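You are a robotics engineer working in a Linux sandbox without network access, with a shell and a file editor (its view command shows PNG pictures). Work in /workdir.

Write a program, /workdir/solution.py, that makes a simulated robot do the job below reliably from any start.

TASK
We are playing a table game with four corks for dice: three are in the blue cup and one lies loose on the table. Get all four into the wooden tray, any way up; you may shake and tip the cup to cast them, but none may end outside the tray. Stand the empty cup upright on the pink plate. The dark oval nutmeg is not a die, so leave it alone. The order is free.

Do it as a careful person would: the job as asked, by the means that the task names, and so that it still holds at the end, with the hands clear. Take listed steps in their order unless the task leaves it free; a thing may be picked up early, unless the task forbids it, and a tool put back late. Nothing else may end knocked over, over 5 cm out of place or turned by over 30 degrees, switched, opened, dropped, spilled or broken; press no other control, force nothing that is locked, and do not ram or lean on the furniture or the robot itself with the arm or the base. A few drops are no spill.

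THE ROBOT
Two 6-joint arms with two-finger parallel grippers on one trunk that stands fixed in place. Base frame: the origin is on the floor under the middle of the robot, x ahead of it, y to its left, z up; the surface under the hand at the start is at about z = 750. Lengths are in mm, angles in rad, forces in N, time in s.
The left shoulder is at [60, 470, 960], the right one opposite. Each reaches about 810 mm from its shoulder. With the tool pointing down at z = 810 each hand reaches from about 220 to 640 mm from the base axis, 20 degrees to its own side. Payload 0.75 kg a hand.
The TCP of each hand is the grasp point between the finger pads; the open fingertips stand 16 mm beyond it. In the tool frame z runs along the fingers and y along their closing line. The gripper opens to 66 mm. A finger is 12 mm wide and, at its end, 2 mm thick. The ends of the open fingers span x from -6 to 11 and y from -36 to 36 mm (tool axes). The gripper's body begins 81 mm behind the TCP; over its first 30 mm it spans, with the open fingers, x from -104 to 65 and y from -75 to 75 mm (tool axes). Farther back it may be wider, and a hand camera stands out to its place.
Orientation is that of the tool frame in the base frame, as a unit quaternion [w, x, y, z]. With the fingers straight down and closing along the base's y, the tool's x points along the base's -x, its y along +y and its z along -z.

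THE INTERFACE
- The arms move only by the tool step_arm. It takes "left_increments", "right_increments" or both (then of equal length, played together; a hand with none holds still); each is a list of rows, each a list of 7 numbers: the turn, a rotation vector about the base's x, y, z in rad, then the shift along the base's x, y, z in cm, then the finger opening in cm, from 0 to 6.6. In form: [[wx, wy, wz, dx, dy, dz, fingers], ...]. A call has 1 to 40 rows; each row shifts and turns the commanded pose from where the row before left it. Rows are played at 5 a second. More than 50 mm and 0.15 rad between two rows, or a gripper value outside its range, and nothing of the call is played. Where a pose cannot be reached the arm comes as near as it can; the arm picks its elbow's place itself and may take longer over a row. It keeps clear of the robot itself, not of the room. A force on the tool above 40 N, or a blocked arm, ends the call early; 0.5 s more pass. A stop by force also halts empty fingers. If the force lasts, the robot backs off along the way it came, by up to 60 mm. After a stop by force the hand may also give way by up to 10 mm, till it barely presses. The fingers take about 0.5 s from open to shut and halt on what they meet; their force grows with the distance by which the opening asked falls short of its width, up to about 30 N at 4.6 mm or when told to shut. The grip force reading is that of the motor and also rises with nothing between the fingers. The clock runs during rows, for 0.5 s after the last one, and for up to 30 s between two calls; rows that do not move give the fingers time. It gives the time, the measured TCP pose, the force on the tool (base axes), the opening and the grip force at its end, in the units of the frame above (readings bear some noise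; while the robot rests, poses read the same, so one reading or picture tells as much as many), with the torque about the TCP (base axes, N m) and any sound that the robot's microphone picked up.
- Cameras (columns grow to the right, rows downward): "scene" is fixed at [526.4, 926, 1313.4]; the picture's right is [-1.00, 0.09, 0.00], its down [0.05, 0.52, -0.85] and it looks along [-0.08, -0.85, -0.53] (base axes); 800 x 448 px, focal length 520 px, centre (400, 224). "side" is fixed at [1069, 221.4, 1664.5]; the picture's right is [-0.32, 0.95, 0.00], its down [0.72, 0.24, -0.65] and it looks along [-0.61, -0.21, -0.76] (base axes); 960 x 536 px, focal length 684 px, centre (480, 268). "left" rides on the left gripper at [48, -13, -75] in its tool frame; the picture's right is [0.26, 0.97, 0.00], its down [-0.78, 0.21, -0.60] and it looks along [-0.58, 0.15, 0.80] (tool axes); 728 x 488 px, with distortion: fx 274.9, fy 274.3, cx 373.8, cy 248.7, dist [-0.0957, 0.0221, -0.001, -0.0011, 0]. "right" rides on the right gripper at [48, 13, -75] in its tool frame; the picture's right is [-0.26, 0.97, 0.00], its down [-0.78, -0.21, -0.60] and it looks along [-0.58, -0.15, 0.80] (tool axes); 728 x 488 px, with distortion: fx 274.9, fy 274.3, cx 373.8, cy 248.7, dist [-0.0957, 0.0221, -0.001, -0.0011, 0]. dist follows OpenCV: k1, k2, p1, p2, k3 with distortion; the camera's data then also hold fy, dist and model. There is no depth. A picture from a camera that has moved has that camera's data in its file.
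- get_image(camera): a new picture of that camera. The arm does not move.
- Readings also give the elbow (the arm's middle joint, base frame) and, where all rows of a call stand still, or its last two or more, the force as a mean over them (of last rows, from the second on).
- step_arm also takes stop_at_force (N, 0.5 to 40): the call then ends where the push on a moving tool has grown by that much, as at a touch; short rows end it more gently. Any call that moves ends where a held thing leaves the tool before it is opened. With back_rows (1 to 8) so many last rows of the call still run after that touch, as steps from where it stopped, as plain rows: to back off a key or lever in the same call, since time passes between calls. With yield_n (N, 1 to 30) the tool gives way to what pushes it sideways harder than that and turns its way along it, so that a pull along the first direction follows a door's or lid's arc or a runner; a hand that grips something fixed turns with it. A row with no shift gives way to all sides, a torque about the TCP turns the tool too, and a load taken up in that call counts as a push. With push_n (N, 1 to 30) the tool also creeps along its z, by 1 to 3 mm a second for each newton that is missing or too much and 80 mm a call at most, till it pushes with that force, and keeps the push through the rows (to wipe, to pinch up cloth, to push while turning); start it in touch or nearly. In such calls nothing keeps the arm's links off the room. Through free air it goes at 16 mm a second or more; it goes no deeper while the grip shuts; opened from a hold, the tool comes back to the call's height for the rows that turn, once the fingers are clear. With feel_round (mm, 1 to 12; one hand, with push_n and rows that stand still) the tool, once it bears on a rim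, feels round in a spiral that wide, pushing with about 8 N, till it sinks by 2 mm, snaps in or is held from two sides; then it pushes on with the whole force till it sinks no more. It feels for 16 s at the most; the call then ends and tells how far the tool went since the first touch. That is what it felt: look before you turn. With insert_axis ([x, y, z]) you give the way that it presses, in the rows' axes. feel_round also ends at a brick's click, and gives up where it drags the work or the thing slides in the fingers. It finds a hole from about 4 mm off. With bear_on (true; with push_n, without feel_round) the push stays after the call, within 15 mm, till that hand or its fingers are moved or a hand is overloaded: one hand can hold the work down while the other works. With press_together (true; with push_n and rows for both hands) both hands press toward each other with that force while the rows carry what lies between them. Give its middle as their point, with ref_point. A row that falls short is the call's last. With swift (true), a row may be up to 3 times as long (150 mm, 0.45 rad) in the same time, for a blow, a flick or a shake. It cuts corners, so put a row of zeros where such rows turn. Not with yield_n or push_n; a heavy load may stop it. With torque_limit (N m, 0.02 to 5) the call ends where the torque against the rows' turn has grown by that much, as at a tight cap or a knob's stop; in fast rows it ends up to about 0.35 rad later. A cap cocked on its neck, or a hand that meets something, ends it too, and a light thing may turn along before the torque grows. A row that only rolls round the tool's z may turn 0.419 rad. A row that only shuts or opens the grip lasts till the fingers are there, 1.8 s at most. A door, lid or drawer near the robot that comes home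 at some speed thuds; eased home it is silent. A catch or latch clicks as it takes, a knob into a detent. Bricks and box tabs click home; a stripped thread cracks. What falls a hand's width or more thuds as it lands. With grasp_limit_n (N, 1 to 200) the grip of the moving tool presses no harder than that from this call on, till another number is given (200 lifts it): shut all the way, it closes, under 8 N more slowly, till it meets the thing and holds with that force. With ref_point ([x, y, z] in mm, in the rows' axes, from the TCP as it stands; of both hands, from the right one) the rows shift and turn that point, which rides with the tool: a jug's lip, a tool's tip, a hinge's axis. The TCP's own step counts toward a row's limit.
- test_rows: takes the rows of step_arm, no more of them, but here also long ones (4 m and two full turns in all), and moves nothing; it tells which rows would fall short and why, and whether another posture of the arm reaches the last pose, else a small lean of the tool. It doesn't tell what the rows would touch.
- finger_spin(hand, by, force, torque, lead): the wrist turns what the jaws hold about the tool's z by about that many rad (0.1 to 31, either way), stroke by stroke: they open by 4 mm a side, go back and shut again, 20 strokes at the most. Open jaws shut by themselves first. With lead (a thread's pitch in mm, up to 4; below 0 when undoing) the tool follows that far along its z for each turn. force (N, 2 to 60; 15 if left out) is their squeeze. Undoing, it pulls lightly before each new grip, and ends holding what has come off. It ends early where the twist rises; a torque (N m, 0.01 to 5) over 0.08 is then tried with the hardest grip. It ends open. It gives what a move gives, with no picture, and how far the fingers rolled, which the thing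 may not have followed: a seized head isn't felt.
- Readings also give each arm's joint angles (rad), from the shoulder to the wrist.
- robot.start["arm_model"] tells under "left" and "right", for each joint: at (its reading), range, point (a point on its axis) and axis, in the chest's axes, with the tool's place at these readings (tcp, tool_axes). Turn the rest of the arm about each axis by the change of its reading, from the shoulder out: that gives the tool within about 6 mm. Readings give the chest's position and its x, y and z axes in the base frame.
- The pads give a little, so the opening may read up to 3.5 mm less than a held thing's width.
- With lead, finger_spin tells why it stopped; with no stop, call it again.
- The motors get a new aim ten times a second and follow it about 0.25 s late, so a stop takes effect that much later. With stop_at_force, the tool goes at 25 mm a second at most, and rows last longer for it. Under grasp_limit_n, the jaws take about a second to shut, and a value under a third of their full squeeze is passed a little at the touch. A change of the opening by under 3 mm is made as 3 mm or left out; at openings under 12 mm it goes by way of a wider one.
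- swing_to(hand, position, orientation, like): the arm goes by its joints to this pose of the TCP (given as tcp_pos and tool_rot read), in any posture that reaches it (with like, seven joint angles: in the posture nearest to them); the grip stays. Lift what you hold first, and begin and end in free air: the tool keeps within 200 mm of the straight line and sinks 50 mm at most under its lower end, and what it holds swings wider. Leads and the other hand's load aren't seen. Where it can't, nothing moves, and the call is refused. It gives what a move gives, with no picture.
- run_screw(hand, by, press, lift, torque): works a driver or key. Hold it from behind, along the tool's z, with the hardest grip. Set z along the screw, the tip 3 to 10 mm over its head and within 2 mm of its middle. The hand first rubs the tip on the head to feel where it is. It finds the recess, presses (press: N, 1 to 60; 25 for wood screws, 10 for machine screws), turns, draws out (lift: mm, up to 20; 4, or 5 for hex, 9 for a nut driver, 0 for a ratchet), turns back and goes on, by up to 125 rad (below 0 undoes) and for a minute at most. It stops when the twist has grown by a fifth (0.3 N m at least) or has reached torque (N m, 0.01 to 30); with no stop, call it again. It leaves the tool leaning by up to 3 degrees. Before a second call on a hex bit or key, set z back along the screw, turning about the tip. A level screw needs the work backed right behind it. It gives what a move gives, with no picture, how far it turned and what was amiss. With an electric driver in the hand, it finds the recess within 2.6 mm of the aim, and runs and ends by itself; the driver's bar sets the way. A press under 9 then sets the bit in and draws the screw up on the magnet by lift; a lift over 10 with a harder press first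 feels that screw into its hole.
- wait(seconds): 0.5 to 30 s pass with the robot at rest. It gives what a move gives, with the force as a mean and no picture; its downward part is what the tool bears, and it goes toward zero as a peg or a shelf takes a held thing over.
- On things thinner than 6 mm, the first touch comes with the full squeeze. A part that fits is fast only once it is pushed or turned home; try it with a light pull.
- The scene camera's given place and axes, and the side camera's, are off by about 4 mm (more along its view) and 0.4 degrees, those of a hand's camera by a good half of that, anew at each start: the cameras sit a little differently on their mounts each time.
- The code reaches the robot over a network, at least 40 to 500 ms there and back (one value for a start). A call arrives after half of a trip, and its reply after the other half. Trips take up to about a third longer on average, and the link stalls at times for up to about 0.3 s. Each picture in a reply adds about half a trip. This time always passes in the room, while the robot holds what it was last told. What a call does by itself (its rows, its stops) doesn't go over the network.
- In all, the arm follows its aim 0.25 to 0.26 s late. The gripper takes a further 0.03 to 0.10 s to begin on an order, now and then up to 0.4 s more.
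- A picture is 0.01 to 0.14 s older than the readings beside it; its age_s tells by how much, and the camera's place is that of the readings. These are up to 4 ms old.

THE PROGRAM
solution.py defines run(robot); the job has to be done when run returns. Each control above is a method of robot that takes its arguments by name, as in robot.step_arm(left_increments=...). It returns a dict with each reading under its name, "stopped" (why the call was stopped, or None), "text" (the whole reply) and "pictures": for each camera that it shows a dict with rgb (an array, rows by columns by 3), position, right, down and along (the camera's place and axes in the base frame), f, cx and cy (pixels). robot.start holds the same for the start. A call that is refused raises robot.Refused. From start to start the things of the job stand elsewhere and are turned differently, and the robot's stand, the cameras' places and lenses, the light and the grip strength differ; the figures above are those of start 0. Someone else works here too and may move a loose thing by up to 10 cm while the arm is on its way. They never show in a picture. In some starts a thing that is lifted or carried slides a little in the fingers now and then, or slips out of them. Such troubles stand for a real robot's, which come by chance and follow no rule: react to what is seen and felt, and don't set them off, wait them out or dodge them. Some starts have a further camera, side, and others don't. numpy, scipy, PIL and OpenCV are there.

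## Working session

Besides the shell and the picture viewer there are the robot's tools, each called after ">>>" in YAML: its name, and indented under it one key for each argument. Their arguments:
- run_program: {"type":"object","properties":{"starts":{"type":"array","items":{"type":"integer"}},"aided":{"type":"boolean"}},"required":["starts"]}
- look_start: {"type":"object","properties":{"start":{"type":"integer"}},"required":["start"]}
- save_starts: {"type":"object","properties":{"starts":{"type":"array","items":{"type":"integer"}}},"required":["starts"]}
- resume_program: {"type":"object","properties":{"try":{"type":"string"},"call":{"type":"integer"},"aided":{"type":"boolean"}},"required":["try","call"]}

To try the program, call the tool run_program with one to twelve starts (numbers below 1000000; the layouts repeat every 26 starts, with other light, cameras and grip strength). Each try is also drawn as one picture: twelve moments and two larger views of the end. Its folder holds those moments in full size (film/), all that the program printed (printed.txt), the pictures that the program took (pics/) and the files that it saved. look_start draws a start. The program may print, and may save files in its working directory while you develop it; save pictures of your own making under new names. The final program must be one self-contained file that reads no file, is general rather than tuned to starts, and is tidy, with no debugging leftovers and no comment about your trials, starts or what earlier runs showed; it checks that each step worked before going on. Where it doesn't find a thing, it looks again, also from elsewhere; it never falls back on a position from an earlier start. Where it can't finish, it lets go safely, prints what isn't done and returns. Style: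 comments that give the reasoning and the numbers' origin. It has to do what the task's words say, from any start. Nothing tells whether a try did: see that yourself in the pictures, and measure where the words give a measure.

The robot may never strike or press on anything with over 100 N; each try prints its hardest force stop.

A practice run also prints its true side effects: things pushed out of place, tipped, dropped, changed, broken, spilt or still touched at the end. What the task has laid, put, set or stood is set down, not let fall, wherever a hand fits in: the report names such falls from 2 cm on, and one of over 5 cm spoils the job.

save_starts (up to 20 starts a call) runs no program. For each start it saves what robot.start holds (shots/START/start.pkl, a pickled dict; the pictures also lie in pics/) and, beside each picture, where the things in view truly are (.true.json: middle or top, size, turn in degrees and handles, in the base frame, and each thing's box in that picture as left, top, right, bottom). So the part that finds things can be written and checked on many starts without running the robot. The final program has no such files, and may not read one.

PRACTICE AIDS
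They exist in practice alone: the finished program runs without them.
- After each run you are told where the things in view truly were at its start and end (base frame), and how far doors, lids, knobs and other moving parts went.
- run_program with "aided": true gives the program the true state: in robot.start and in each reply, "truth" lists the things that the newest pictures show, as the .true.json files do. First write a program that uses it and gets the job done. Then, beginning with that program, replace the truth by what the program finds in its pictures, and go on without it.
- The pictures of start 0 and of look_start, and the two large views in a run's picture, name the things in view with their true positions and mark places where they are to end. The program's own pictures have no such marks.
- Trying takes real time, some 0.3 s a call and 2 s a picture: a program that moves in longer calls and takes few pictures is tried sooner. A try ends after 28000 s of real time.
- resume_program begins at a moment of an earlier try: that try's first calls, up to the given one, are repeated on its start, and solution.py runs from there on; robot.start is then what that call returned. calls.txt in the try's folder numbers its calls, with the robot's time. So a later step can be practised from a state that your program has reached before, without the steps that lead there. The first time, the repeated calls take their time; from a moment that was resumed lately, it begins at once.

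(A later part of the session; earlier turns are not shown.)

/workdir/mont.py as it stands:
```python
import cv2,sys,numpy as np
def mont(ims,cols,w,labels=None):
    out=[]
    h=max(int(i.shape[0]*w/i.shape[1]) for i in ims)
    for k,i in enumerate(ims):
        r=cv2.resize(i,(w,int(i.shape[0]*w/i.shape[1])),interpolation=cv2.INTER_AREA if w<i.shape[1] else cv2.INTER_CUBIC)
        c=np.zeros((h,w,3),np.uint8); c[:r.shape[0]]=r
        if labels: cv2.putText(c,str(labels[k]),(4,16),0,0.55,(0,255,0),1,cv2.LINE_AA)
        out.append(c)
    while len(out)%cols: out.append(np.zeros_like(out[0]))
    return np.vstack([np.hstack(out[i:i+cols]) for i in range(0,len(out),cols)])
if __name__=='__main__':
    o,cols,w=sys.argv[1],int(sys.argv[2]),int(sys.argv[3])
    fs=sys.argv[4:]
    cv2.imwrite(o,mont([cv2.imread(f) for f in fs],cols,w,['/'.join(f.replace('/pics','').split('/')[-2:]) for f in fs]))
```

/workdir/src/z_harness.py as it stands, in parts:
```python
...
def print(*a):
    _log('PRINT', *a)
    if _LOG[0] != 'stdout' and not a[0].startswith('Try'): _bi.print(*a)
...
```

```bash
cd /workdir && cat src/c_arm.py
```

```text
# ---------------------------------------------------------------- the arms

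# Place of the TCP; tilt of the fingers from straight down; the way they tilt, counted from
# the line from the shoulder to the TCP; roll about the fingers. Without skew the whole arm
# stays in one plane, where the wrist can pass through its straight posture without spinning.
Pose = namedtuple("Pose", "place tilt skew roll", defaults=(0.0, 0.0))


class Arm:
    """An arm and its camera. State: the offsets of the six joints, then a shift and a turn of the tool."""
    # The readings are off by some mm and 2 to 6 degrees, nearly all of it in the wrist.
    DOUBT = (0.012,) * 3 + (0.05,) * 3 + (5.0,) * 3 + (0.006,) * 3
    DRIFT = (0.0,) * 6 + (1.2,) * 3 + (0.005,) * 3  # what fixed offsets leave unexplained
    JOINTS = [0, 1, 3, 4, 5, 6]  # the third of the seven readings is a dummy

    def __init__(self, robot, name):
        self.robot, self.name, self.state = robot, name, np.zeros(12)
        model, chest = robot.start["arm_model"][name], np.round(robot.start["chest position"])
        self.at, self.limits = (np.array(model[key])[self.JOINTS] for key in ("at", "range"))
        self.pivots = np.array(model["point"])[self.JOINTS] + chest
        self.axes = unit(np.array(model["axis"])[self.JOINTS])
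        self.shoulder = self.pivots[1]
        # The model's tool pose bears noise; by design it lies on the last joint's axis.
        rotation = Rotation.from_matrix(np.transpose(model["tool_axes"])).as_matrix()
        along = self.axes[5] * np.sign(self.axes[5] @ rotation[:, 2])
        self.tool = (self.pivots[4] + along * (along @ (model["tcp"] + chest - self.pivots[4])),
                     turn(np.cross(rotation[:, 2], along)) @ rotation)
        self.read(robot.start)
        self.opening = min(self.gap, 66.0)
        self.command = None  # joints of the commanded pose, once swing has pinned it down
        self.pose = Pose(self.place, 0.0)
        self.seat_camera(robot.start["pictures"][name])

    def read(self, reply):
        self.joints = np.array(reply[self.name + "_joint angles"])[self.JOINTS]
        self.gap = reply[self.name + "_finger_gap"]

    @property
    def holding(self):
        return self.opening == 0 and self.gap > 2  # the handle is 7 thick, and the pads give by up to 3.5

    # -- kinematics

    def chain(self, joints):
        """The TCP, the tool's rotation, and the TCP's shift and turn for each rad of each joint."""
        rotation, shift, axes, pivots = np.eye(3), np.zeros(3), [], []
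        for axis, pivot, angle in zip(self.axes, self.pivots, joints - self.at):
            axes.append(rotation @ axis)
            pivots.append(rotation @ pivot + shift)
            rotation = rotation @ turn(axis * angle)
            shift = pivots[-1] - rotation @ pivot
        tcp = rotation @ self.tool[0] + shift
        return tcp, rotation @ self.tool[1], np.c_[np.cross(axes, tcp - np.array(pivots)), axes].T

    def true_chain(self, joints):
        tcp, rotation, gain = self.chain(joints + self.state[:6])
        return tcp + rotation @ self.state[6:9], rotation @ turn(self.state[9:]), gain

    @property
    def place(self):
        return self.true_chain(self.joints)[0]

    def bearing(self, place):
        return np.arctan2(place[1] - self.shoulder[1], place[0] - self.shoulder[0])

    def polar(self, bearing, radius, z):
        return np.r_[(self.shoulder + radius * heading(bearing))[:2], z]

    def rotation(self, pose):
        yaw = self.bearing(pose.place) + pose.skew
        return turn(UP * yaw) @ turn([0, np.pi - pose.tilt, 0]) @ turn(UP * pose.roll)

    def pose_for(self, place, rotation, near=Pose(None, 0.0)):
        """The pose with this rotation whose angles follow on from those of near."""
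        skew = near.skew + wrap(np.arctan2(rotation[1, 2], rotation[0, 2]) - self.bearing(place) - near.skew)
        pose = Pose(place, np.arccos(-rotation[2, 2].clip(-1, 1)), skew, near.roll + skew - near.skew)
        return pose._replace(roll=pose.roll + turn_vector(self.rotation(pose).T @ rotation)[2])

    def backed(self, pose, back=0.0, up=0.0):
        """The pose drawn back along the fingers and raised, with the tool turned as before."""
        place = pose.place - back * self.rotation(pose)[:, 2] + up * UP
        skew = pose.skew + self.bearing(pose.place) - self.bearing(place)
        return pose._replace(place=place, skew=skew)

    def solve(self, pose, spare=0.1):
        """Joint readings that truly put the tool at the pose with that much to spare for corrections, or None."""
        rotation = self.rotation(pose)
        upper_arm, forearm, hand = length(np.diff([*self.pivots[[1, 2, 4]], self.tool[0]], axis=0))
        wrist = pose.place - hand * rotation[:, 2]
        if length(wrist - self.shoulder) > upper_arm + forearm + 10:
            return None
        spin = np.sign(self.axes[5] @ self.tool[1][:, 2])
        joints = np.array([self.bearing(wrist) * self.axes[0, 2], 0.5, 1.5, 0, 0.9 - pose.tilt * np.cos(pose.skew),
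                           spin * (pose.roll - pose.skew)])
        # A rad counts as much as the hand's length. A weak pull on the forearm's roll keeps
        # it from spinning for the sake of a degree where the wrist is nearly straight.
        weights = np.array([1, 1, 1, 200, 200, 200])
        for _ in range(60):
            pull = 15 * np.exp(-(joints[4] / 0.45) ** 2) * np.eye(6)[3]
            tcp, reached, gain = self.true_chain(joints)
            miss = np.r_[pose.place - tcp, turn_vector(rotation @ reached.T)] * weights
            gain = np.vstack([gain * weights[:, None], pull])
            wanted = np.r_[miss, -pull @ (joints + self.state[:6])]
            step = np.linalg.solve(gain.T @ gain + (50 + miss @ miss) * np.eye(6), gain.T @ wanted)
            joints = joints + step
            if length(step) < 2e-4:
                break
        within = np.minimum(joints - self.limits[:, 0], self.limits[:, 1] - joints).min() > 0.02 + spare
        bent = joints[2] > 0.25 + 1.5 * spare  # the elbow keeps some play for the friction's lead
        return joints if within and bent and length(miss[:3]) < 1 and length(miss[3:]) < 12 else None

    def reaches(self, *poses):
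        return all(self.solve(pose) is not None for pose in poses)

    def follows(self, poses):
        """Whether the arm gets through these poses with no joint spinning from one to the next."""
        last = None
        for joints in map(self.solve, poses):
            if joints is None or last is not None and np.abs(joints - last).max() > 0.8:
                return False
            last = joints
        return True

    def body(self, pose, opening):
        """Points on the fingers and the gripper's body, for testing clearance."""
        fingers = np.reshape([Fingers(opening).corners(side) for side in (1, -1)], (2, -1, 4, 3))
        between = [fingers[:, :-1] * share + fingers[:, 1:] * (1 - share) for share in (0.33, 0.67)]
        rails = list(product((-30, 0, 30), np.linspace(-75, 75, 11), (-81, -111)))
        brackets = list(product(np.linspace(-104, 65, 12), (-25, -8, 8, 25), (-81, -96, -111)))
        wrist = list(product((-35, 0, 35), (-35, 0, 35), (-140, -170, -200, -230)))
        points = np.concatenate([np.reshape(part, (-1, 3)) for part in (fingers, between, rails, brackets, wrist)])
        return points @ self.rotation(pose).T + pose.place

    # -- the hand's camera

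    def seat_camera(self, picture):
        """Find how the camera sits on the hand (some mm off its given place) from the fingers that it sees."""
        view, fingers = View(picture), Fingers(self.gap)
        tcp, rotation, _ = self.chain(self.joints)
        view.eye, view.axes = (view.eye - tcp) @ rotation, view.axes @ rotation
        Belief(fingers).fit(view, [fingers], 10)
        self.seat = view.eye - fingers.place, view.axes

    def view(self, picture):
        view = View(picture)
        view.eye, view.axes = self.seat
        view.free &= ~view.covered([solid(Fingers(self.gap).corners(side)) for side in (1, -1)], 4.0)
        return view

    def locate(self, view):
        """Put the view where the state says; give its shift and turn for each unit of state."""
        tcp, rotation, gain = self.true_chain(self.joints)
        view.eye, view.axes = tcp + rotation @ self.seat[0], self.seat[1] @ rotation.T
        gain = np.c_[gain, block_diag(rotation, rotation)]
        gain[:3] += np.cross(gain[3:].T, view.eye - tcp).T
        return gain

    # -- moving

    def call(self, control, **arguments):
        try:
            reply = control(**arguments)
        except self.robot.Refused as refusal:
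            raise Stuck(f"the {self.name} arm refused: {refusal}") from refusal
        self.read(reply)
        if reply["stopped"]:
            self.command = None
            raise Stuck(reply["stopped"])
        return reply["text"]

    def need(self, pose):
        joints = self.solve(pose, 0.0)
        if joints is None:
            raise Stuck(f"the {self.name} hand can't reach {np.round(pose.place)}")
        return joints

    def swing(self, pose):
        """Go through free air by the joints. This also pins down the commanded pose."""
        self.swing_joints(self.need(pose))
        self.pose = pose

    def swing_joints(self, joints):
        tcp, rotation, _ = self.chain(joints)
        self.command = None
        self.call(self.robot.swing_to, hand=self.name, position=tcp.tolist(), like=np.insert(joints, 2, 0).tolist(),
                  orientation=np.roll(Rotation.from_matrix(rotation).as_quat(), 1).tolist())
        self.command = joints

    def move(self, *poses, speed=100.0):
        """Go through the poses along straight lines, at speed mm a second."""
        stations = [self.pose._replace(place=self.place)]
        for pose in poses:
            last = stations[-1]
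            count = int(max(length(pose.place - last.place) / 40, length(np.subtract(pose[1:], last[1:])) / 0.3)) + 1
            stations += [Pose(*(a + (b - a) * k / count for a, b in zip(last, pose))) for k in range(1, count + 1)]
        path = [self.joints, *map(self.need, stations[1:])]
        if self.command is None:
            self.swing_joints(self.joints + self.lead_limits(self.joints).mean(0))
        commands = self.with_lead(self.paced(path, speed))
        try:
            if not self.play(commands + commands[-1:]):
                # The robot's own solver can balk at a straight wrist; going by the joints can't.
                for joints in path[min(self.progress(path) + 1, len(path) - 1):]:
                    self.swing_joints(joints + self.lead_limits(joints).mean(0))
        except Stuck:
            self.pose = stations[self.progress(path)]
            raise
        self.pose = stations[-1]

    def progress(self, path):
        """Index of the joints in the path that put the tool nearest to where it is."""
        tcp, rotation, _ = self.chain(self.joints)
        return int(np.argmin([length(there - tcp) + 200 * length(turn_vector(turned @ rotation.T))
                              for there, turned, _ in map(self.chain, path)]))

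    def paced(self, path, speed):
        """Joints for each row of 0.2 s; a row turns the tool by 0.11 rad at most."""
        chains = [self.chain(joints) for joints in path]
        rows = np.cumsum([0] + [max(length(b[0] - a[0]) / (0.2 * speed), length(turn_vector(b[1] @ a[1].T)) / 0.11, 1e-6)
                                for a, b in zip(chains, chains[1:])])
        ticks = np.linspace(0, rows[-1], int(rows[-1]) + 2)
        return np.transpose([np.interp(ticks, rows, column) for column in np.transpose(path)])

    def lead_limits(self, joints):
        """How far each joint's command has to lead it to turn it down or up against its friction.

        Measured by stepping the joints to and fro; the shoulder's grows with the arm's reach.
        """
        reach = apart(self.chain(joints)[0], self.shoulder)
        return np.array([[-0.002, -0.004 - 7e-5 * reach, -0.012, 0, -0.007, 0], [0.002, -0.004, 0.003, 0, 0.003, 0]])

    def with_lead(self, path):
        lead, commands = self.command - self.joints, []
        for before, joints in zip(path, path[1:]):
            # The lead changes by 0.02 a row at most, so that rows keep within their limit.
            lead = np.clip(lead + np.clip(6 * (joints - before), -0.02, 0.02), *self.lead_limits(joints))
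            commands.append(joints + lead)
        return commands

    def play(self, commands):
        """Play one row for each commanded set of joints. False where the arm fell short."""
        for start in range(0, len(commands), 40):
            batch = commands[start:start + 40]
            chains = [self.chain(joints) for joints in [self.command, *batch]]
            rows = [[*turn_vector(b[1] @ a[1].T).tolist(), *((b[0] - a[0]) / 10).tolist(), self.opening / 10]
                    for a, b in zip(chains, chains[1:])]
            self.command = None
            if "out of reach" in self.call(self.robot.step_arm, **{self.name + "_increments": rows}):
                return False
            self.command = batch[-1]
        return True

    def settle(self, pose, speed=40.0):
        """Move, then work off what friction has left, down to 2 mm."""
        for _ in range(3):
            self.move(pose, speed=speed)
            if length(self.place - pose.place) < 2:
                break

    def retreat(self, height):
        """Back out and rise. This is left to the robot's own solver, which comes as near as it can."""
        tcp, rotation, _ = self.chain(self.joints)
        shifts = [(10 * UP - 40 * rotation[:, 2]) / 4] * 4 + [((height - tcp[2]) * UP - 30 * rotation[:, 2]) / 8] * 8
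        self.command = None
        rows = [[0, 0, 0, *(shift / 10).tolist(), self.opening / 10] for shift in shifts]
        self.call(self.robot.step_arm, **{self.name + "_increments": rows})

    def grip(self, *openings):
        """Take the fingers through these openings, without moving the arm."""
        for self.opening in openings:
            self.call(self.robot.step_arm, **{self.name + "_increments": [[0] * 6 + [self.opening / 10]] * 2})
```

```bash
cd /workdir && sed -n 1,300p src/d_job.py
```

```text
# ---------------------------------------------------------------- the job

# A way to hold the cup: the tool's place and rotation in the cup's frame, the width that is held, the
# opening for coming in, and the heights at which the cup's middle may be carried (none to drag it).
Grip = namedtuple("Grip", "place rotation width opening heights")


class Job:
    # The stand that bears the arms; its front edge overhangs the table.
    STAND = solid(list(product((-200, 172), (-610, 610), (775, 835))))
    # Where the handle is pinched, in the cup's frame. Along its top bar the pads bear on two
    # places far apart; across its outer bow they bear on one, about which the cup swivels.
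    HOLD = np.array([59.5, 0.0, 58.0])
    # No part of the cup is over 103 from that hold, so it clears the tray however it sags.
    CARRY = TABLE + Tray.END + 103 + 12
    OPENING = 44.0  # leaves 11 on each side of a cork
    ATTEMPTS = 16  # two steps do the job; the rest are for mishaps

    def __init__(self, robot):
        self.robot = robot
        self.arms = self.left, self.right = Arm(robot, "left"), Arm(robot, "right")
        self.fixed = [FixedCamera(name, picture) for name, picture in robot.start["pictures"].items()
                      if name not in ("left", "right")]
        self.world = World([*self.arms, *self.fixed])
        self.corks, self.empty, self.seen = [], None, set()  # what the last survey showed
        self.on_table = []  # places where something has stood, so the table is known to be there
        self.setbacks = 0  # steps that have failed since one last worked
        self.chance = np.random.default_rng(0)
        self.active = None  # the arm that is out over the table
        self.upright_tilt = None  # while the cup is held: the tool's tilt that keeps it upright

    # -- looking

    def look(self, camera):
        picture = self.robot.get_image(camera=camera.name)["pictures"][camera.name]
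        if self.upright_tilt is None:
            return self.world.take_in(camera, picture)
        if camera is self.left:
            self.gauge_sag(picture)
        return self.world.take_in(camera, picture, self.held_cup())

    def confirm(self, kind, arm):
        """Look whether the tray or the plate has been moved, and to where."""
        if not any([kind in self.look(camera).seen for camera in (*self.fixed, arm)]):
            raise Stuck(f"the {kind.__name__.lower()} is not to be seen")

    def use(self, arm):
        """Only one arm at a time is out; the other waits high above the stand's edge."""
        for other in self.arms:
            if other is not arm and self.active in (None, other):
                other.swing(Pose(other.polar(0.0, 270, 1080), 0.0))
        self.active = arm

    def overlook(self, arm, place, height, least_tilt):
        """Look at a place from that height, as steeply as the arm's reach and least_tilt allow."""
        self.use(arm)
        for tilt in np.arange(least_tilt, 1.0, 0.1):
            # The part of the picture that the fingers leave free is centred 0.15 ahead of their line.
            camera = turn([0, np.pi - tilt, 0]) @ arm.seat[0]
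            radius = apart(place, arm.shoulder) - height * np.tan(tilt + 0.15) - camera[0]
            pose = Pose(arm.polar(arm.bearing(place), max(radius, 300), TABLE + height - camera[2]), tilt)
            if arm.reaches(pose):
                break
        arm.swing(pose)
        if arm.opening < 66:
            arm.grip(66)
        return self.look(arm)

    def viewpoints(self):
        """Arguments for overlook: first the tray and the cup, then the table from all round."""
        def where(kind):
            return self.world.known[kind].place if kind in self.world.known else World.MIDDLE

        yield self.left, where(Tray) - 25 * heading(self.left.bearing(where(Tray))), 330, 0.5
        yield self.left, where(Cup), 300, 0.3
        yield self.right, where(Cup), 300, 0.3
        # The fingers leave a band of the table in view that is 180 deep and 600 wide.
        for arm, bearings in ((self.right, (1.15, 0.5)), (self.left, (-0.3, -1.05))):
            for bearing, radius in product(bearings, (800, 660, 520, 380)):
                yield arm, arm.polar(bearing, radius, TABLE), 280, 0.3

    def survey(self):
        """Look the table over till the next step is plain. Gives that step, or None."""
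        self.corks, self.empty, self.seen = [], None, set()
        if self.world.cup:
            self.world.cup.handle_support = 0.0
        for camera in self.fixed:
            self.look(camera)
        for count, viewpoint in enumerate(self.viewpoints()):
            view = self.overlook(*viewpoint)
            self.seen |= view.seen
            self.note_corks(self.world.corks(view))
            if Cup in view.seen:
                self.world.find_handle(view)
                empty = self.world.cup_is_empty(view)
                self.empty = self.empty if empty is None else empty
            self.on_table += [place for kind in view.seen for place in self.world.known[kind].at(kind.FEET)]
            # The right hand has a look too before a cup is righted, or is moved with no cork in sight.
            plain = self.corks and Cup in self.seen and not self.world.cup.tilt
            step = count >= (1 if plain else 2) and self.next_step(4.0)
            if step or not self.undone():
                return step
        return self.next_step(-6.0)  # as a last resort the fingers may brush what a cork lies against

    def note_corks(self, found):
        """Add those that no earlier view has shown; two views may place a cork 15 apart."""
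        misses = np.array([[apart(cork.place, other.place) for other in self.corks] for cork in found], ndmin=2)
        pairs = zip(*linear_sum_assignment(np.minimum(misses, 30) ** 2))
        noted = [new for new, old in pairs if misses[new, old] < 30]
        self.corks += [cork for index, cork in enumerate(found) if index not in noted]

    # -- deciding

    def loose_corks(self):
        return [cork for cork in self.corks if not self.world.tray or self.world.tray.room(cork.place) < 0]

    def cup_on_plate(self):
        # The plate's flat well has a radius of 60 and the cup's foot one of 20.
        cup = self.world.cup
        return {Cup, Plate} <= self.seen and not cup.tilt and apart(cup.place, self.world.plate.place) < 35

    def undone(self):
        inside = len(self.corks) - len(self.loose_corks())
        checks = [(inside >= 4, f"only {inside} of the 4 corks are seen in the tray"),
                  (not self.loose_corks(), "a cork lies outside the tray"),
                  (self.empty, "the cup is not seen to be empty"),
                  (self.cup_on_plate(), "the cup is not seen upright on the plate")]
        return [text for done, text in checks if not done]

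    def steps(self, room):
        """The steps that can be taken now. Corks come first, so that the cup's moves can't knock them about."""
        if Tray not in self.seen:
            return
        for arm, cork in product(self.arms, self.loose_corks()):
            plan = self.plan_cork(arm, cork, room)
            if plan and self.cork_release(arm, cork, self.cork_grasp(arm, cork, *plan)):
                yield partial(self.move_cork, arm, cork, plan, room)
        cup = self.world.cup
        if not {Cup, Plate} <= self.seen:
            return
        if not cup.tilt:
            if not cup.handle_support or self.empty is None or self.empty and self.cup_on_plate():
                return
            if tilt := self.plan_cup(cup, room):
                yield partial(self.move_cup, tilt)
        if plan := self.plan_shift(self.wall_grips(), self.standing_goals(), room):
            yield partial(self.shift_cup, *plan)
        if cup.tilt and (plan := self.plan_shift(self.foot_grips(), self.lying_goals(), room)):
            yield partial(self.shift_cup, *plan)

    def next_step(self, room):
        """The first step that can be taken, or a later one where that has failed twice running."""
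        steps = list(islice(self.steps(room), 1 + self.setbacks // 2))
        return steps[-1] if steps else None

    def whim(self):
        """Noise on the plans' merits, so that a plan that keeps failing gives way to another."""
        return self.chance.normal(0, 4 * max(self.setbacks - 1, 0))

    def obstacles(self, *but):
        solids = [self.STAND]
        for thing in self.world.things + self.corks:
            if thing not in but:
                solids += thing.solids()
                if thing is self.world.cup:
                    solids.append(thing.handle_solid())
        return solids

    def over_table(self, places):
        """The table's edges aren't known, but it is sure to span the places where things have stood."""
        return gaps(places, [solid([[x, y, z] for x, y, _ in self.on_table for z in (0, 2 * TABLE)])]) < 0

    def free_spots(self, radius, *but):
        """Places on the table with that much room, 35 or more apart; first those nearest to both arms."""
        spots, obstacles, chosen = grid(World.MIDDLE, 300, 12), self.obstacles(*but), []
        spots = spots[self.over_table(spots) & (self.world.surface(spots) == 0)]
        for spot in sorted(spots, key=lambda spot: max(apart(spot, arm.shoulder) for arm in self.arms)):
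            if all(apart(spot, other) >= 35 for other in chosen) and clearance(grid(spot + 12 * UP, radius, 5), obstacles) > 0:
                chosen.append(spot)
        return chosen

    # -- the loose corks

    def cork_grasp(self, arm, cork, yaw, tilt):
        """The cork's middle lies between the pads, with the fingertips 2 or more above the ground."""
        rotation = turn(UP * yaw) @ turn([0, np.pi - tilt, 0])
        place = cork.place - rotation @ [2.5, 0, 7]
        lowest = (place + rotation @ [10, 0, 16])[2] - (cork.place[2] - cork.rest_height)
        place -= rotation[:, 2] * max(0.0, 2 - lowest) / np.cos(tilt)
        return Pose(place, tilt, wrap(yaw - arm.bearing(place)))

    def plan_cork(self, arm, cork, least_room):
        """The yaw and tilt of the roomiest grasp within reach, or None."""
        bearing, obstacles, plans = arm.bearing(cork.place), self.obstacles(cork), []
        skews = wrap(cork.yaw - bearing + np.arange(4) * np.pi / 2) if cork.lying else np.linspace(-1.2, 1.2, 9)
        for skew, tilt in product(skews[np.abs(skews) < 1.7], (0.15, 0.3, 0.45, 0.6, 0.75, 0.9)):
            grasp = self.cork_grasp(arm, cork, bearing + skew, tilt)
            poses = [arm.backed(grasp, *way) for way in ((0, 0), (40, 0), (110, 50), (0, 40), (0, 105))]
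            room = clearance(np.concatenate([arm.body(pose, self.OPENING) for pose in poses]), obstacles)
            if room > least_room:
                merit = min(room, 15) - 4 * abs(skew) - 10 * abs(tilt - 0.45) + self.whim()
                plans.append((merit, bearing + skew, tilt, poses))
        for _, yaw, tilt, poses in sorted(plans, key=first, reverse=True):
            # The wrist stays bent, so that the forearm doesn't spin on the way.
            if all(joints is not None and joints[4] > 0.2 for joints in map(arm.solve, poses)):
                return yaw, tilt
        return None

    def move_cork(self, arm, cork, plan, room):
        self.use(arm)
        self.corks.remove(cork)
        cork, grasp = self.pick_cork(arm, cork, plan, room)
        try:
            self.lay_cork(arm, cork, grasp)
        except Stuck:
            if arm.holding:
                arm.move(arm.backed(grasp, 0, 105), grasp)
            raise

    def pick_cork(self, arm, cork, plan, room):
        """Come in along the fingers, correcting the aim from each picture. Gives the cork and the grasp."""
        grasp = self.cork_grasp(arm, cork, *plan)
        arm.swing(arm.backed(grasp, 110, 50))
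        arm.opening = self.OPENING
        for back in (110, 40, 0):
            (arm.move if back else arm.settle)(arm.backed(grasp, back))
            cork = self.world.follow(self.look(arm), cork)
            if not cork:
                raise Stuck("the cork is not where it was seen")
            if back == 110 and cork.lying:  # this view is the first to tell well which way it points
                plan = self.plan_cork(arm, cork, room) or plan
            grasp = self.cork_grasp(arm, cork, *plan)
        if length(grasp.place - arm.place) > 3.5:
            arm.settle(grasp)
        arm.grip(0)
        if not 12 < arm.gap < 32:
            raise Stuck("the fingers missed the cork")
        self.on_table.append(cork.place)
        return cork, grasp

    def cork_release(self, arm, cork, grasp):
        """Where the left hand sets the cork into the tray, or the right one where the left can take it; or None."""
        tray, obstacles = self.world.tray, self.obstacles(cork)
        if arm is self.left:
            spots = grid(tray.place + Tray.FLOOR * UP, 260, 15)
            spots = sorted(spots[tray.room(spots) > 60], key=lambda spot: apart(spot, cork.place) + apart(spot, arm.shoulder))
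        else:
            spots = (spot for spot in self.free_spots(35, cork)
                     if apart(spot, cork.place) > 30 and self.plan_cork(self.left, Cork(spot + Cork.HALF * UP), 10.0))
        height = grasp.place[2] - cork.place[2] + cork.rest_height + 2
        for spot in spots:
            release = Pose(spot + height * UP, max(grasp.tilt, 0.45))
            if arm.reaches(release, arm.backed(release, 0, 100)) and clearance(arm.body(release, self.OPENING), obstacles) > 12:
                return release
        return None

    def lay_cork(self, arm, cork, grasp):
        above = arm.backed(grasp, 0, 105)  # the corks in the cup stand up to 88 high
        for _ in range(2):
            arm.move(above)
            self.confirm(Tray, arm)
            release = self.cork_release(arm, cork, grasp)
            if not release:
                raise Stuck("no free spot for the cork is within reach")
            above = arm.backed(release, 0, 100)
        if not arm.holding:
            raise Stuck("the cork slipped from the fingers")
        arm.move(above, release, speed=70)
        arm.grip(40)
        arm.move(arm.backed(release, 40, 10), arm.backed(release, 80, 90))

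    # -- the cup by its handle, with the left arm: only that one reaches over the tray

    def handle_grasp(self, cup, tilt):
        tcp = cup.at(self.HOLD)
        return Pose(tcp, tilt, wrap(cup.yaw + np.pi - self.left.bearing(tcp)))

    def facing_left(self, spot, aside=0.0):
        """A cup on this spot with its handle toward the left arm."""
        return Cup(spot, self.left.bearing(spot) + np.pi + aside)

    def plate_spots(self):
        middle = self.world.plate.place + Plate.WELL * UP
        return sorted(grid(middle, 25, 8), key=lambda spot: apart(spot, middle))

    def cup_goal(self, spots, tilt):
        """The cup as it would stand on the first of these spots that is free and within reach, or None."""
        arm, obstacles = self.left, self.obstacles(self.world.cup, self.world.plate)
        for goal in map(self.facing_left, spots):
            pose = self.handle_grasp(goal, tilt)
            points = [arm.body(arm.backed(pose, back), self.OPENING) for back in (0, 25, 50)] + [goal.at(Cup.CORNERS)]
            if clearance(np.concatenate(points), obstacles) > 4 and arm.reaches(pose, arm.backed(pose, 0, 40)):
                return goal
        return None

    def plan_cup(self, cup, least_room):
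        """The tool's tilt with which the hand gets at the handle, or None."""
        arm, obstacles = self.left, self.obstacles(self.world.cup)
        for tilt in 1.2, 1.05:  # half a roll tips the cup by twice that, and corks slide out from 1.9 on
```

```bash
cd /workdir && sed -n 301,600p src/d_job.py; cat src/z_harness.py; cat ex/drop.py; cat t13.py; cat lg.sh
```

```text
            poses = [arm.backed(self.handle_grasp(cup, tilt), *way) for way in ((90, 45), (45, 20), (0, 0), (0, 60))]
            if (abs(poses[2].skew) < 0.9 and arm.reaches(*poses)
                    and clearance(np.concatenate([arm.body(pose, self.OPENING) for pose in poses]), obstacles) > least_room
                    and (not self.empty or self.cup_goal(self.plate_spots(), tilt))):
                return tilt
        return None

    def move_cup(self, tilt):
        home = self.pick_cup(self.left, partial(self.handle_grasp, tilt=tilt), 2 * Cup.TUBE, self.OPENING, 0.5)
        self.upright_tilt = tilt
        try:
            self.lift_cup()
            if not self.empty:
                self.cast()
            self.stand_cup()
        except Stuck:
            if self.left.holding:
                self.lift_cup()
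                self.set_down(home, tilt)
            raise

    def pick_cup(self, arm, grasp_for, width, opening, slope):
        """Come in along the fingers and down a slope, correcting the aim from each picture. Gives the cup."""
        self.use(arm)
        cup = self.world.cup
        arm.swing(arm.backed(grasp_for(cup), 90, 90 * slope + 45))
        arm.opening = opening
        for back in (90, 45, 0):
            (arm.move if back else arm.settle)(arm.backed(grasp_for(cup), back, back * slope))
            before = cup.middle
            if Cup not in self.look(arm).seen or self.world.cup is not cup or apart(cup.middle, before) > 15:
                raise Stuck("the cup is not where it was seen")
        if length(grasp_for(cup).place - arm.place) > 2.5:
            arm.settle(grasp_for(cup))
        arm.grip(width + 8, 0)  # in two goes, so that the fingers meet the cup slowly
        if not arm.holding or abs(arm.gap - width) > 7:
            raise Stuck("the fingers missed the cup")
        self.world.forget(Cup)
        self.seen.discard(Cup)
        return cup

    def held_cup(self, sag=0.0, twist=0.0):
        """The cup as it hangs from the unrolled hand."""
        arm = self.left
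        cup = HeldCup(yaw=arm.bearing(arm.place) + arm.pose.skew + np.pi + twist,
                      tilt=arm.pose.tilt - self.upright_tilt - sag)
        cup.state[:3] = arm.place - cup.at(self.HOLD)
        return cup

    def gauge_sag(self, picture):
        """Find how far the cup has swivelled between the fingers."""
        view = self.left.view(picture)
        self.left.locate(view)
        support, sag = max((view.support(self.held_cup(sag, twist))[0], sag)
                           for sag, twist in product(np.arange(-20, 30) * 0.04, (-0.05, 0.0, 0.05)))
        if support > World.LOST and abs(sag) > 0.1:  # less than that is the fit's own error
            self.upright_tilt += sag

    def upright(self, place):
        """The pose with the TCP at place that keeps the held cup upright, as far as the wrist allows."""
        return Pose(place, min(self.upright_tilt, 1.6))

    def lift_cup(self):
        arm = self.left
        start = arm.pose._replace(place=arm.place)
        if start.place[2] < self.CARRY - 60 and not start.roll:
            arm.move(arm.backed(start, 0, 25), speed=40)
            self.look(arm)
        high = arm.polar(arm.bearing(start.place), min(apart(start.place, arm.shoulder), 680), self.CARRY)
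        arm.move(self.upright(high), speed=60)
        self.look(arm)

    def cast_pose(self):
        """Where to roll the cup over: as low as clears the tray, and aimed at its middle."""
        arm, tray = self.left, self.world.tray
        places = grid(tray.place, 220, 10)
        ahead = unit((places - arm.shoulder) * [1, 1, 0])
        # The corks come to rest about 20 ahead of the TCP and 30 to 130 to its left.
        landing = places + 20 * ahead + 75 * np.cross(UP, ahead)
        cost = apart(landing, tray.place) + 5 * np.maximum(apart(places, arm.shoulder) - 670, 0)
        best = np.argmin(cost + 5 * np.maximum(85 - tray.room(places + self.HOLD[0] * ahead), 0))
        if tray.room(landing[best]) < 40:
            raise Stuck("the tray is out of reach")
        corners = (self.held_cup().at(Cup.CORNERS) - arm.place) @ arm.rotation(arm.pose)
        obstacles = self.obstacles()
        for z in np.arange(self.CARRY - 70, self.CARRY + 30, 5):
            pose = self.upright(np.r_[places[best, :2], z])
            swept = np.concatenate([np.r_[arm.body(rolled, arm.gap), corners @ arm.rotation(rolled).T + pose.place]
                                    for rolled in (pose._replace(roll=roll) for roll in np.linspace(0, -2.8, 12))])
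            if clearance(swept, obstacles) > 15 and swept[:, 2].min() > TABLE + Tray.FLOOR + 2 * Cork.HALF + 8:
                break
        return pose

    def cast(self):
        arm = self.left
        for _ in range(2):
            self.confirm(Tray, arm)
            pose = self.cast_pose()
            arm.move(arm.backed(pose, 0, self.CARRY - pose.place[2]), speed=80)
        tipped = pose._replace(roll=-2.8)  # just short of the wrist's stop
        arm.move(pose, tipped, arm.backed(tipped, 0, self.CARRY - pose.place[2]), speed=80)
        self.lift_cup()

    def stand_cup(self):
        """Come in along the arm's line, where the hand's camera keeps the plate in view."""
        arm = self.left
        for short, up in ((140, 110), (40, 40), (0, 0)):
            self.confirm(Plate, arm)
            tilt = min(self.upright_tilt, 1.33)  # beyond that the camera under the hand comes within 15 of the table
            goal = self.cup_goal(self.plate_spots(), tilt) or self.cup_goal(self.free_spots(50), tilt)
            if not goal:
                raise Stuck("no free spot for the cup is within reach")
            if short:
                place = goal.at(self.HOLD + [short, 0, up])
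                arm.move(self.upright(place))
        self.set_down(goal, tilt)

    def set_down(self, goal, tilt):
        """Land the cup on the lowest edge of its foot, rock it level about that edge, and let go."""
        arm, release, lean = self.left, self.handle_grasp(goal, tilt), tilt - self.upright_tilt
        edge = goal.at(np.array([np.sign(lean) * Cup.FOOT, 0, 0]))
        landing = release._replace(place=edge + turn(lean * goal.rotation[:, 1]) @ (release.place - edge))
        arm.move(arm.backed(landing, 0, max(arm.place[2] - landing.place[2] - 15, 20)), speed=60)
        arm.move(landing, arm.backed(release, 0, -1), speed=30)
        arm.grip(14, 40)
        self.upright_tilt = None
        self.world.learn(goal)
        arm.move(arm.backed(release, 50, 5), arm.backed(release, 110, 90))

    # -- a cup that has fallen over, or whose handle is out of reach

    @staticmethod
    def wall_grips():
        """Pinches 7 under the rim, well away from the handle, to stand the cup up."""
        for angle, lean, roll in product(np.arange(3, 14) * np.pi / 8, np.linspace(-0.8, 0.8, 5), (-1.57, 1.57)):
            wall = turn(UP * angle) @ turn([0, 0.165, 0])  # the upper cone's slope
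            place = (Cup.RADIUS - 1.3) * heading(angle) + Cup.HEIGHT * UP - 7 * wall[:, 2]
            yield 8 * abs(lean), Grip(place, wall @ turn([np.pi + lean, 0, 0]) @ turn(UP * roll), 5.0, 28.0, (95, 145))

    def foot_grips(self):
        """Level grips across the foot, to drag a lying cup round. They are too weak to lift it."""
        for lean, roll in product((0.9, 1.15, 1.4), (0, np.pi)):
            rotation = turn(-UP * self.world.cup.spin) @ turn([0, lean, 0]) @ turn(UP * roll)
            yield -8 * lean, Grip(2 * UP - rotation @ [3, 0, 8], rotation, 44.0, 66.0, ())

    def standing_goals(self):
        """Ways to stand the cup; each further step that it will then need costs 100."""
        cup, plate = self.world.cup, self.plate_spots()[0]
        obstacles = self.obstacles(cup, self.world.plate)
        for spot, aside in product([plate, *self.free_spots(55, cup)[:4]], np.arange(-7, 9) * np.pi / 8):
            goal = self.facing_left(spot, aside)
            if clearance(goal.at(Cup.SHELL), obstacles) > 8:
                if spot is plate and (self.empty or len(self.corks) >= 4):
                    yield 0, goal
                else:
                    yield (100 if self.plan_cup(goal, 8.0) else 200) + 20 * abs(aside), goal

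    def lying_goals(self):
        """Ways to leave the cup lying close by, best with its mouth toward the nearer arm."""
        cup, obstacles = self.world.cup, self.obstacles(self.world.cup)
        middles = grid(cup.middle, 65, 30)
        for middle in middles[self.over_table(middles) | (apart(middles, cup.middle) < 1)]:
            nearer = min(self.arms, key=lambda arm: apart(middle, arm.shoulder))
            for yaw in cup.yaw + np.array([-2.4, -1.8, -1.2, -0.6, 0.6, 1.2, 1.8, 2.4]):
                goal = TippedCup(cup.place, yaw, cup.tilt, cup.spin)
                goal.state[:3] += middle - goal.middle
                room = clearance(goal.at(130 * UP)[None], obstacles)  # in front of the mouth
                yield 30 * abs(wrap(yaw + np.pi - nearer.bearing(middle))) - min(room, 40), goal

    def hand_room(self, arm, poses, opening, obstacles):
        """The hand's clearance. All but the fingers also stay above the nutmeg's 17, wherever that lies."""
        points = np.array([arm.body(pose, opening) for pose in poses])
        fingers = length(points[0] - poses[0].place) < 40
        heights = points[..., 2] - self.world.ground(points) - np.where(fingers, 0, 17)
        return min(clearance(points.reshape(-1, 3), obstacles), heights.min())

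    @staticmethod
    def grip_pose(arm, grip, cup, *near):
        return arm.pose_for(cup.at(grip.place), cup.rotation @ grip.rotation, *near)

    def plan_shift(self, grips, goals, least_room):
        """Grips and goals come with costs. Gives the cheapest arm and grip that work, and the goals; or None."""
        cup, plans = self.world.cup, []
        goals = sorted(((cost + 3 * length(turn_vector(goal.rotation @ cup.rotation.T)), goal) for cost, goal in goals),
                       key=first)
        obstacles = self.obstacles(cup) + [cup.handle_solid()]
        for (grip_cost, grip), arm in product(grips, self.arms):
            poses = [arm.backed(self.grip_pose(arm, grip, cup), *way) for way in ((0, 0), (45, 0), (90, 0), (90, 45))]
            room = self.hand_room(arm, poses, grip.opening, obstacles)
            if room > least_room and arm.follows(poses):
                grip_cost += self.whim() - min(room, 12)
                plans += [(grip_cost + cost, arm, grip, goal) for cost, goal in goals]
        for _, arm, grip, goal in sorted(plans, key=first):
            if self.shift_path(arm, grip, cup, goal):
                return arm, grip, [goal for _, goal in goals]
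        return None

    def shift_path(self, arm, grip, cup, goal):
        """Poses from grasp to release, or None. The cup turns the shortest way, so its mouth never sinks."""
        if not arm.reaches(self.grip_pose(arm, grip, goal)):
            return None
        swing, obstacles = turn_vector(goal.rotation @ cup.rotation.T), self.obstacles(cup)
        for height in grip.heights or [cup.middle[2] - TABLE + 1]:
            poses, gaps_left = [self.grip_pose(arm, grip, cup)], []
            for share in np.linspace(0, 1, 9):
                # It shifts sooner than it turns, to come clear of what it lay against.
                middle = np.r_[(goal.middle + (1 - share) ** 2 * (cup.middle - goal.middle))[:2], TABLE + height]
                rotation = turn(share * swing) @ cup.rotation
                poses.append(arm.pose_for(middle + rotation @ (grip.place - Cup.MIDDLE), rotation @ grip.rotation, poses[-1]))
                gaps_left.append(clearance(middle + (Cup.SHELL - Cup.MIDDLE) @ rotation.T, obstacles))
            poses.append(self.grip_pose(arm, grip, goal, poses[-1]))
            way = [*poses, arm.backed(poses[-1], 60)]
            if (min(gaps_left) > min(gaps_left[0] - 2, 6) and self.hand_room(arm, way[2:], grip.opening, obstacles) > 2
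                    and arm.follows(way)):
                return poses
        return None

    def shift_cup(self, arm, grip, goals):
        cup = self.pick_cup(arm, partial(self.grip_pose, arm, grip), grip.width, grip.opening, 0.0)
        for goal in goals:
            if path := self.shift_path(arm, grip, cup, goal):
                break
        else:
            raise Stuck("the cup can't be turned from this grasp")
        try:
            arm.move(*path[1:-1], speed=60)
            arm.move(arm.backed(path[-1], 0, -1), speed=30)
        except Stuck:
            if arm.holding and grip.heights:
                arm.move(path[1], path[0], speed=40)
            raise
        arm.grip(grip.width + 8, grip.opening)
        self.world.learn(goal)
        arm.move(arm.backed(path[-1], 60))
        arm.retreat(self.CARRY)

    # -- the whole

    def draw_back(self):
        """Open the working hand and raise it clear of everything."""
        arm, self.upright_tilt = self.active, None
        if arm and arm.place[2] < self.CARRY + 20:
            if arm.opening < 20:
                arm.grip(min(arm.gap + 20, 66))
            arm.retreat(self.CARRY)

    def do(self):
        for _ in range(self.ATTEMPTS):
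            try:
                if self.setbacks:
                    self.draw_back()
                step = self.survey()
                if not step:
                    break
                step()
                self.setbacks = 0
            except Stuck as stuck:
                print(f"Trying again: {stuck}")
                self.setbacks += 1
                if self.setbacks > 6:
                    break
        try:
            self.draw_back()
            self.use(None)
        except Stuck as stuck:
            print(f"The hands could not be parked: {stuck}")
        print("Not done: " + "; ".join(self.undone()) if self.undone() else "Done.")


def run(robot):
    Job(robot).do()


# ======== development harness (not part of the final program)
import pickle as _pk, time as _tm, traceback as _tb, builtins as _bi
np.set_printoptions(precision=1, suppress=True, linewidth=200)
_LOG = [None]; _R = [None]
def _log(*a):
    if _LOG[0] == 'stdout': _bi.print(*a); return
    with open('log.txt', 'a') as f: _bi.print(*a, file=f)
def print(*a):
    _log('PRINT', *a)
    if _LOG[0] != 'stdout' and not a[0].startswith('Try'): _bi.print(*a)
class _Rec:
    def __init__(s, r):
        s.r = r; s.Refused = r.Refused; s.calls = []; s.last = set()
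        s.start = dict(r.start)
        if NOSIDE: s.start['pictures'] = {k: v for k, v in r.start['pictures'].items() if k != 'side'}
        s.truth(s.start)
    def truth(s, o):
        T = {(t['name'][:4], *[int(v) for v in t['centre']], int(t['tilt']), int(t['yaw'])) for t in o.get('truth') or [] if 'centre' in t}
        if T - s.last: _log('      TRUE', *[' '.join(map(str, t)) + ';' for t in sorted(T - s.last)])
        s.last |= T
    def __getattr__(s, n):
        def f(**kw):
            try: o = getattr(s.r, n)(**kw)
            except s.r.Refused as e:
                s.calls.append((n, kw, str(e))); _log('  REFUSED', n, e); raise
            s.calls.append((n, kw, dict(o)))
            if 't' in o:
                h = kw.get('hand') or ('right' if 'right_increments' in kw else 'left')
                extra = [l for l in o['text'].split('\n') if not l.startswith(('left_', 'right_', 'chest', 't:', 'left joints', 'right joints', 'truth'))]
                _log(f"  {len(s.calls)} {n[:5]} {h[0]} t{o['t']}", np.array(o[h + '_tcp_pos']).round().astype(int), 'q', np.degrees(o[h + '_joint angles'])[[0,1,3,4,5,6]].round().astype(int), 'F', np.round(o[h + '_contact_force']).astype(int), 'gap', o[h + '_finger_gap'], o['stopped'] or '', extra or '')
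            s.truth(o)
            return o
        return f
def _wrap(c, n, show):
    g = getattr(c, n, None)
    if g is None: return
    def f(*a, **k):
        t = _tm.process_time(); r = g(*a, **k); show(r, _tm.process_time() - t, *a); return r
    setattr(c, n, f)
def _enter(c, n):
    g = getattr(c, n)
    def f(*a, **k):
        _log('>', n)
        try: return g(*a, **k)
        except Stuck as e: _log('< STUCK', n, e); raise
    setattr(c, n, f)
_VIEWS = []
_GEO = []
def _ti(v, t, w, cam, pic, held=None):
    import copy
    v.things = [copy.deepcopy(x) for x in w.things]; v.cam = cam.name; v.found = []
    if _LOG[0] == 'stdout': _VIEWS.append(v)
    v.geo = dict(call=len(_R[0].calls) - 1, cam=cam.name, eye=v.eye, axes=v.axes, free=np.packbits(v.free), things=[(type(x).__name__, x.state.copy(), x.tilt) for x in w.things], seen=[k.__name__ for k in v.seen], corks=None); _GEO.append(v.geo)
    _log(f'    look{len(_GEO) - 1} {cam.name} {t:.1f}s', *[f"{type(x).__name__}{'' if k in v.seen else '?'}{x.place}{np.degrees(x.yaw) % 360:.0f}{np.degrees(wrap(x.state[4:])).astype(int) if x.tilt else ''} s%.2f/%.2f" % v.support(x, w.things) for k, x in w.known.items()], 'H%.2f' % w.cup.handle_support if w.cup and w.cup.handle_support else '')
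_wrap(World, 'take_in', _ti)
def _ck(r, t, w, v, *a):
    v.found = getattr(v, 'found', []) + r; v.geo['corks'] = a
    _log(f'    corks {t:.1f}s', *[f'{c.place} {np.degrees(c.tilt):.0f} {np.degrees(wrap(c.yaw)):.0f} s{c.support:.2f};' for c in r])
_wrap(World, 'corks', _ck)
_wrap(World, 'follow', lambda r, t, w, v, c: _ck([r] if r else [], t, w, v, c.place, 20))
_wrap(World, 'cup_is_empty', lambda r, t, *a: r is not None and _log('    empty', r))
_wrap(Arm, 'settle', lambda r, t, arm, pose, *a: _log('    settled', arm.place - pose.place, 'at', pose.place, np.round(pose[1:], 2).tolist()))
def _gs(r, t, j, pic):
    arm = j.left
    v = arm.view(pic); arm.locate(v)
    b = max((v.support(j.held_cup(sag, tw))[0], sag, tw) for sag, tw in product(np.arange(-4, 5) * 0.04, (-0.05, 0.0, 0.05)))
    _log(f'    sag {t:.1f}s upright {j.upright_tilt:.2f} best s%.2f rest %.2f tw %.2f' % b)
_wrap(Job, 'gauge_sag', _gs)
_wrap(Job, 'plan_shift', lambda r, t, j, *a: _log(f'    plan_righting {t:.1f}s', *([r[0].name, 'grip', r[1].place.round(), r[1].rotation[:, 2], np.round(j.grip_pose(r[0], r[1], j.world.cup)[1:], 2)] if r else [None])))
for _n in 'survey pick_cork lay_cork pick_cup lift_cup cast stand_cup set_down draw_back shift_cup'.split():
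    if hasattr(Job, _n): _enter(Job, _n)
_run = run
def run(robot):
    r = _R[0] = _Rec(robot)
    try: _run(r)
    except Exception:
        _log(_tb.format_exc()); _bi.print('EXC', _tb.format_exc()[-200:])
    finally:
        if _LOG[0] != 'stdout': _pk.dump((r.start, r.calls, _GEO), open('rec.pkl', 'wb'))

# ---- practice only: let the cup go to exercise the recovery
def _drop(j, towards):
    rng = np.random.default_rng(int(abs(j.robot.start['left_tcp_pos'][0]) * 10) + len(j.robot.calls))
    arm = j.left
    p = arm.place + (towards - arm.place) * rng.uniform(0.15, 0.45); p[2] = 868
    arm.move(Pose(np.r_[p[:2], j.CARRY], 1.2), Pose(np.r_[p[:2], j.CARRY - 30], rng.uniform(0.4, 1.2), 0.0, rng.choice([-1, 1]) * rng.uniform(0.5, 0.9)))
    arm.move(arm.pose._replace(place=p))
    arm.grip(40)
    raise Stuck('practice drop')
_cast, _stand = Job.cast, Job.stand_cup
def cast(j):
    if not hasattr(j, 'd1'): j.d1 = 1; _drop(j, j.world.plate.place + [60, 40, 0])
    _cast(j)
def stand_cup(j):
    if not hasattr(j, 'd2'):
        j.d2 = 1; j.left.move(j.upright(np.array([380, 50, j.CARRY]))); _drop(j, j.world.plate.place)
    _stand(j)
Job.cast, Job.stand_cup = cast, stand_cup
from ds import *
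import multiprocessing as mp
def one(run):
    out=[]
    for w,v in views(run):
        tt=[t for t in v.truth if t[0]=='teacup']
        if Cup in v.seen and tt:
            v.hfit=None
            w.find_handle(v)
            if v.hfit:
                f=np.array(v.hfits); far=np.abs(wrap(f[:,1]-v.hfit[1]))>0.3
                out.append((run[5:],v.idx,(w.cup.tilt>0)+2*(v.idx==2),v.hfit[0],f[far,0].max(),np.degrees(wrap(np.arctan2(*w.cup.rotation[1::-1,0])-np.radians(tt[0][3]))),w.cup.at(np.array([13.5,0,33]))[2]-tt[0][1][2]))
    return out
if __name__=='__main__':
    O=sum(mp.Pool(2).map(one,sorted(sum([glob.glob(g) for g in sys.argv[1:]],[]))),[])
    np.set_printoptions(precision=2)
    a=np.array([o[2:] for o in O],float)
    for k in (0,1,2):
        b=a[a[:,0]==k]; n=len(b); b=b[b[:,1]>0.35] if k<2 else b; print(k,n,len(b)); print(np.percentile(b[:,1:],[0,5,25,50,75,95,100],axis=0).T)
#!/bin/bash
# short story of a run
grep -h -e '^>' -e STUCK -e plan_r -e 'PRINT [DN]' -e Error -e REFUSED runs/$1/log.txt | sed 's/survey/S/; s/> //; s/lift_cup//; s/set_down//; s/draw_back//' | cut -c1-150 | tr '\n' ' ' | sed 's/plan_righting/\n  PR/g; s/  */ /g' | uniq -c -f2; echo
```

```bash
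cd /workdir && cat ds.py && ls runs | tr '\n' ' ' && cat >> t13.py <<'EOF'
    for o in O:
        if o[3]>0.3 and abs(o[5])>15: print(o[0],o[1],o[2],np.array(o[3:]))
EOF
OMP_NUM_THREADS=1 timeout 550 python3 t13.py 'runs/01[2-6]*'
```

```text
from core import *
import core,pickle,glob,sys
from mont import mont
np.set_printoptions(precision=1,suppress=True,linewidth=170)
def views(run,full=True):
    st,calls,geo=pickle.load(open(run+'/rec.pkl','rb'))
    for i,g in enumerate(geo):
        if full and g['corks'] is None: continue
        o=calls[g['call']][2]; pic=o['pictures'][g['cam']]
        v=View(pic); v.eye,v.axes=g['eye'],g['axes']; v.free=np.unpackbits(g['free'])[:v.free.size].reshape(v.free.shape).astype(bool)
        v.seen={getattr(core,k) for k in g['seen']}; v.rgb=pic['rgb']; v.idx=i; v.args=g['corks']; v.cam=g['cam']
        w=World([])
        for n,s,t in g['things']:
            x=getattr(core,n)(s[:3],*s[3:]); w.learn(x)
        T=o.get('truth') or []
        off=np.zeros(3)
        for t in (st.get('truth') or []):
            if t['name']=='serving tray' and w.tray: off=(w.tray.place-t['top'])*[1,1,0]
        v.truth=[(t['name'],np.array(t['centre'])+off,t['tilt'],t['yaw']) for t in T if 'centre' in t]
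        yield w,v
def crop(v,p,things=(),half=45,size=190):
    c=v.project(p); r=half*v.scale(p); k=size/(2*r)
    M=np.array([[k,0,size/2-k*c[0]],[0,k,size/2-k*c[1]]])
    im=cv2.warpAffine(cv2.cvtColor(v.rgb,cv2.COLOR_RGB2BGR),M,(size,size),flags=cv2.INTER_CUBIC)
    for t in things:
        for q in v.project(v.visible(t)[0][:,POINT]): cv2.circle(im,tuple(np.rint(M@[*q,1]).astype(int)),1,(0,255,0),-1)
    return im
if __name__=='__main__':
    ims=[];lab=[]
    for run in sorted(glob.glob('runs/012_*'))[:8]:
        n=0
        for w,v in views(run):
            ck=[t for t in v.truth if t[0]=='cork' and w.tray.room(t[1])>90 and v.shows(v.project(t[1]))]
            if len(ck)>=3 and n<3:
                n+=1; World.is_cork=lambda *a:True
                p=np.mean([t[1] for t in ck],0); cs=w.corks(v,p,60)[:3]
                ims.append(crop(v,p,cs if n==3 else [],50)); lab.append(' '.join('%d'%(c.support*100) for c in cs))
    cv2.imwrite('v/m.jpg',mont(ims,6,190,lab))
003_start0 004_start0 004_start3 005_start0 006_start0 007_start1 007_start10 007_start14 007_start17 007_start18 007_start2 007_start21 007_start22 007_start24 007_start3 007_start5 007_start7 008_start0 008_start21 008_start3 008_start7 009_start3 009_start7 009_start9 010_start11 010_start3 010_start7 010_start9 011_start18 011_start3 011_start4 012_start1 012_start10 012_start12 012_start13 012_start14 012_start15 012_start16 012_start17 012_start2 012_start5 012_start6 012_start8 013_start15 014_start19 014_start20 014_start22 014_start23 014_start24 014_start25 014_start26 014_start27 014_start28 014_start29 014_start30 014_start31 015_start1 015_start2 015_start3 015_start4 016_start1 016_start2 016_start3 016_start4 multiprocessing.pool.RemoteTraceback: 
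"""
Traceback (most recent call last):
  File "/workdir/t13.py", line 5, in one
    for w,v in views(run):
               ~~~~~^^^^^
  File "/workdir/ds.py", line 6, in views
    st,calls,geo=pickle.load(open(run+'/rec.pkl','rb'))
                             ~~~~^^^^^^^^^^^^^^^^^^^^^
FileNotFoundError: [Errno 2] No such file or directory: 'runs/013_start15/rec.pkl'
"""

The above exception was the direct cause of the following exception:

Traceback (most recent call last):
  File "/workdir/t13.py", line 15, in <module>
    O=sum(mp.Pool(2).map(one,sorted(sum([glob.glob(g) for g in sys.argv[1:]],[]))),[])
          ~~~~~~~~~~~~~~^^^^^^^^^^^^^^^^^^^^^^^^^^^^^^^^^^^^^^^^^^^^^^^^^^^^^^^^^^
FileNotFoundError: [Errno 2] No such file or directory: 'runs/013_start15/rec.pkl'
```

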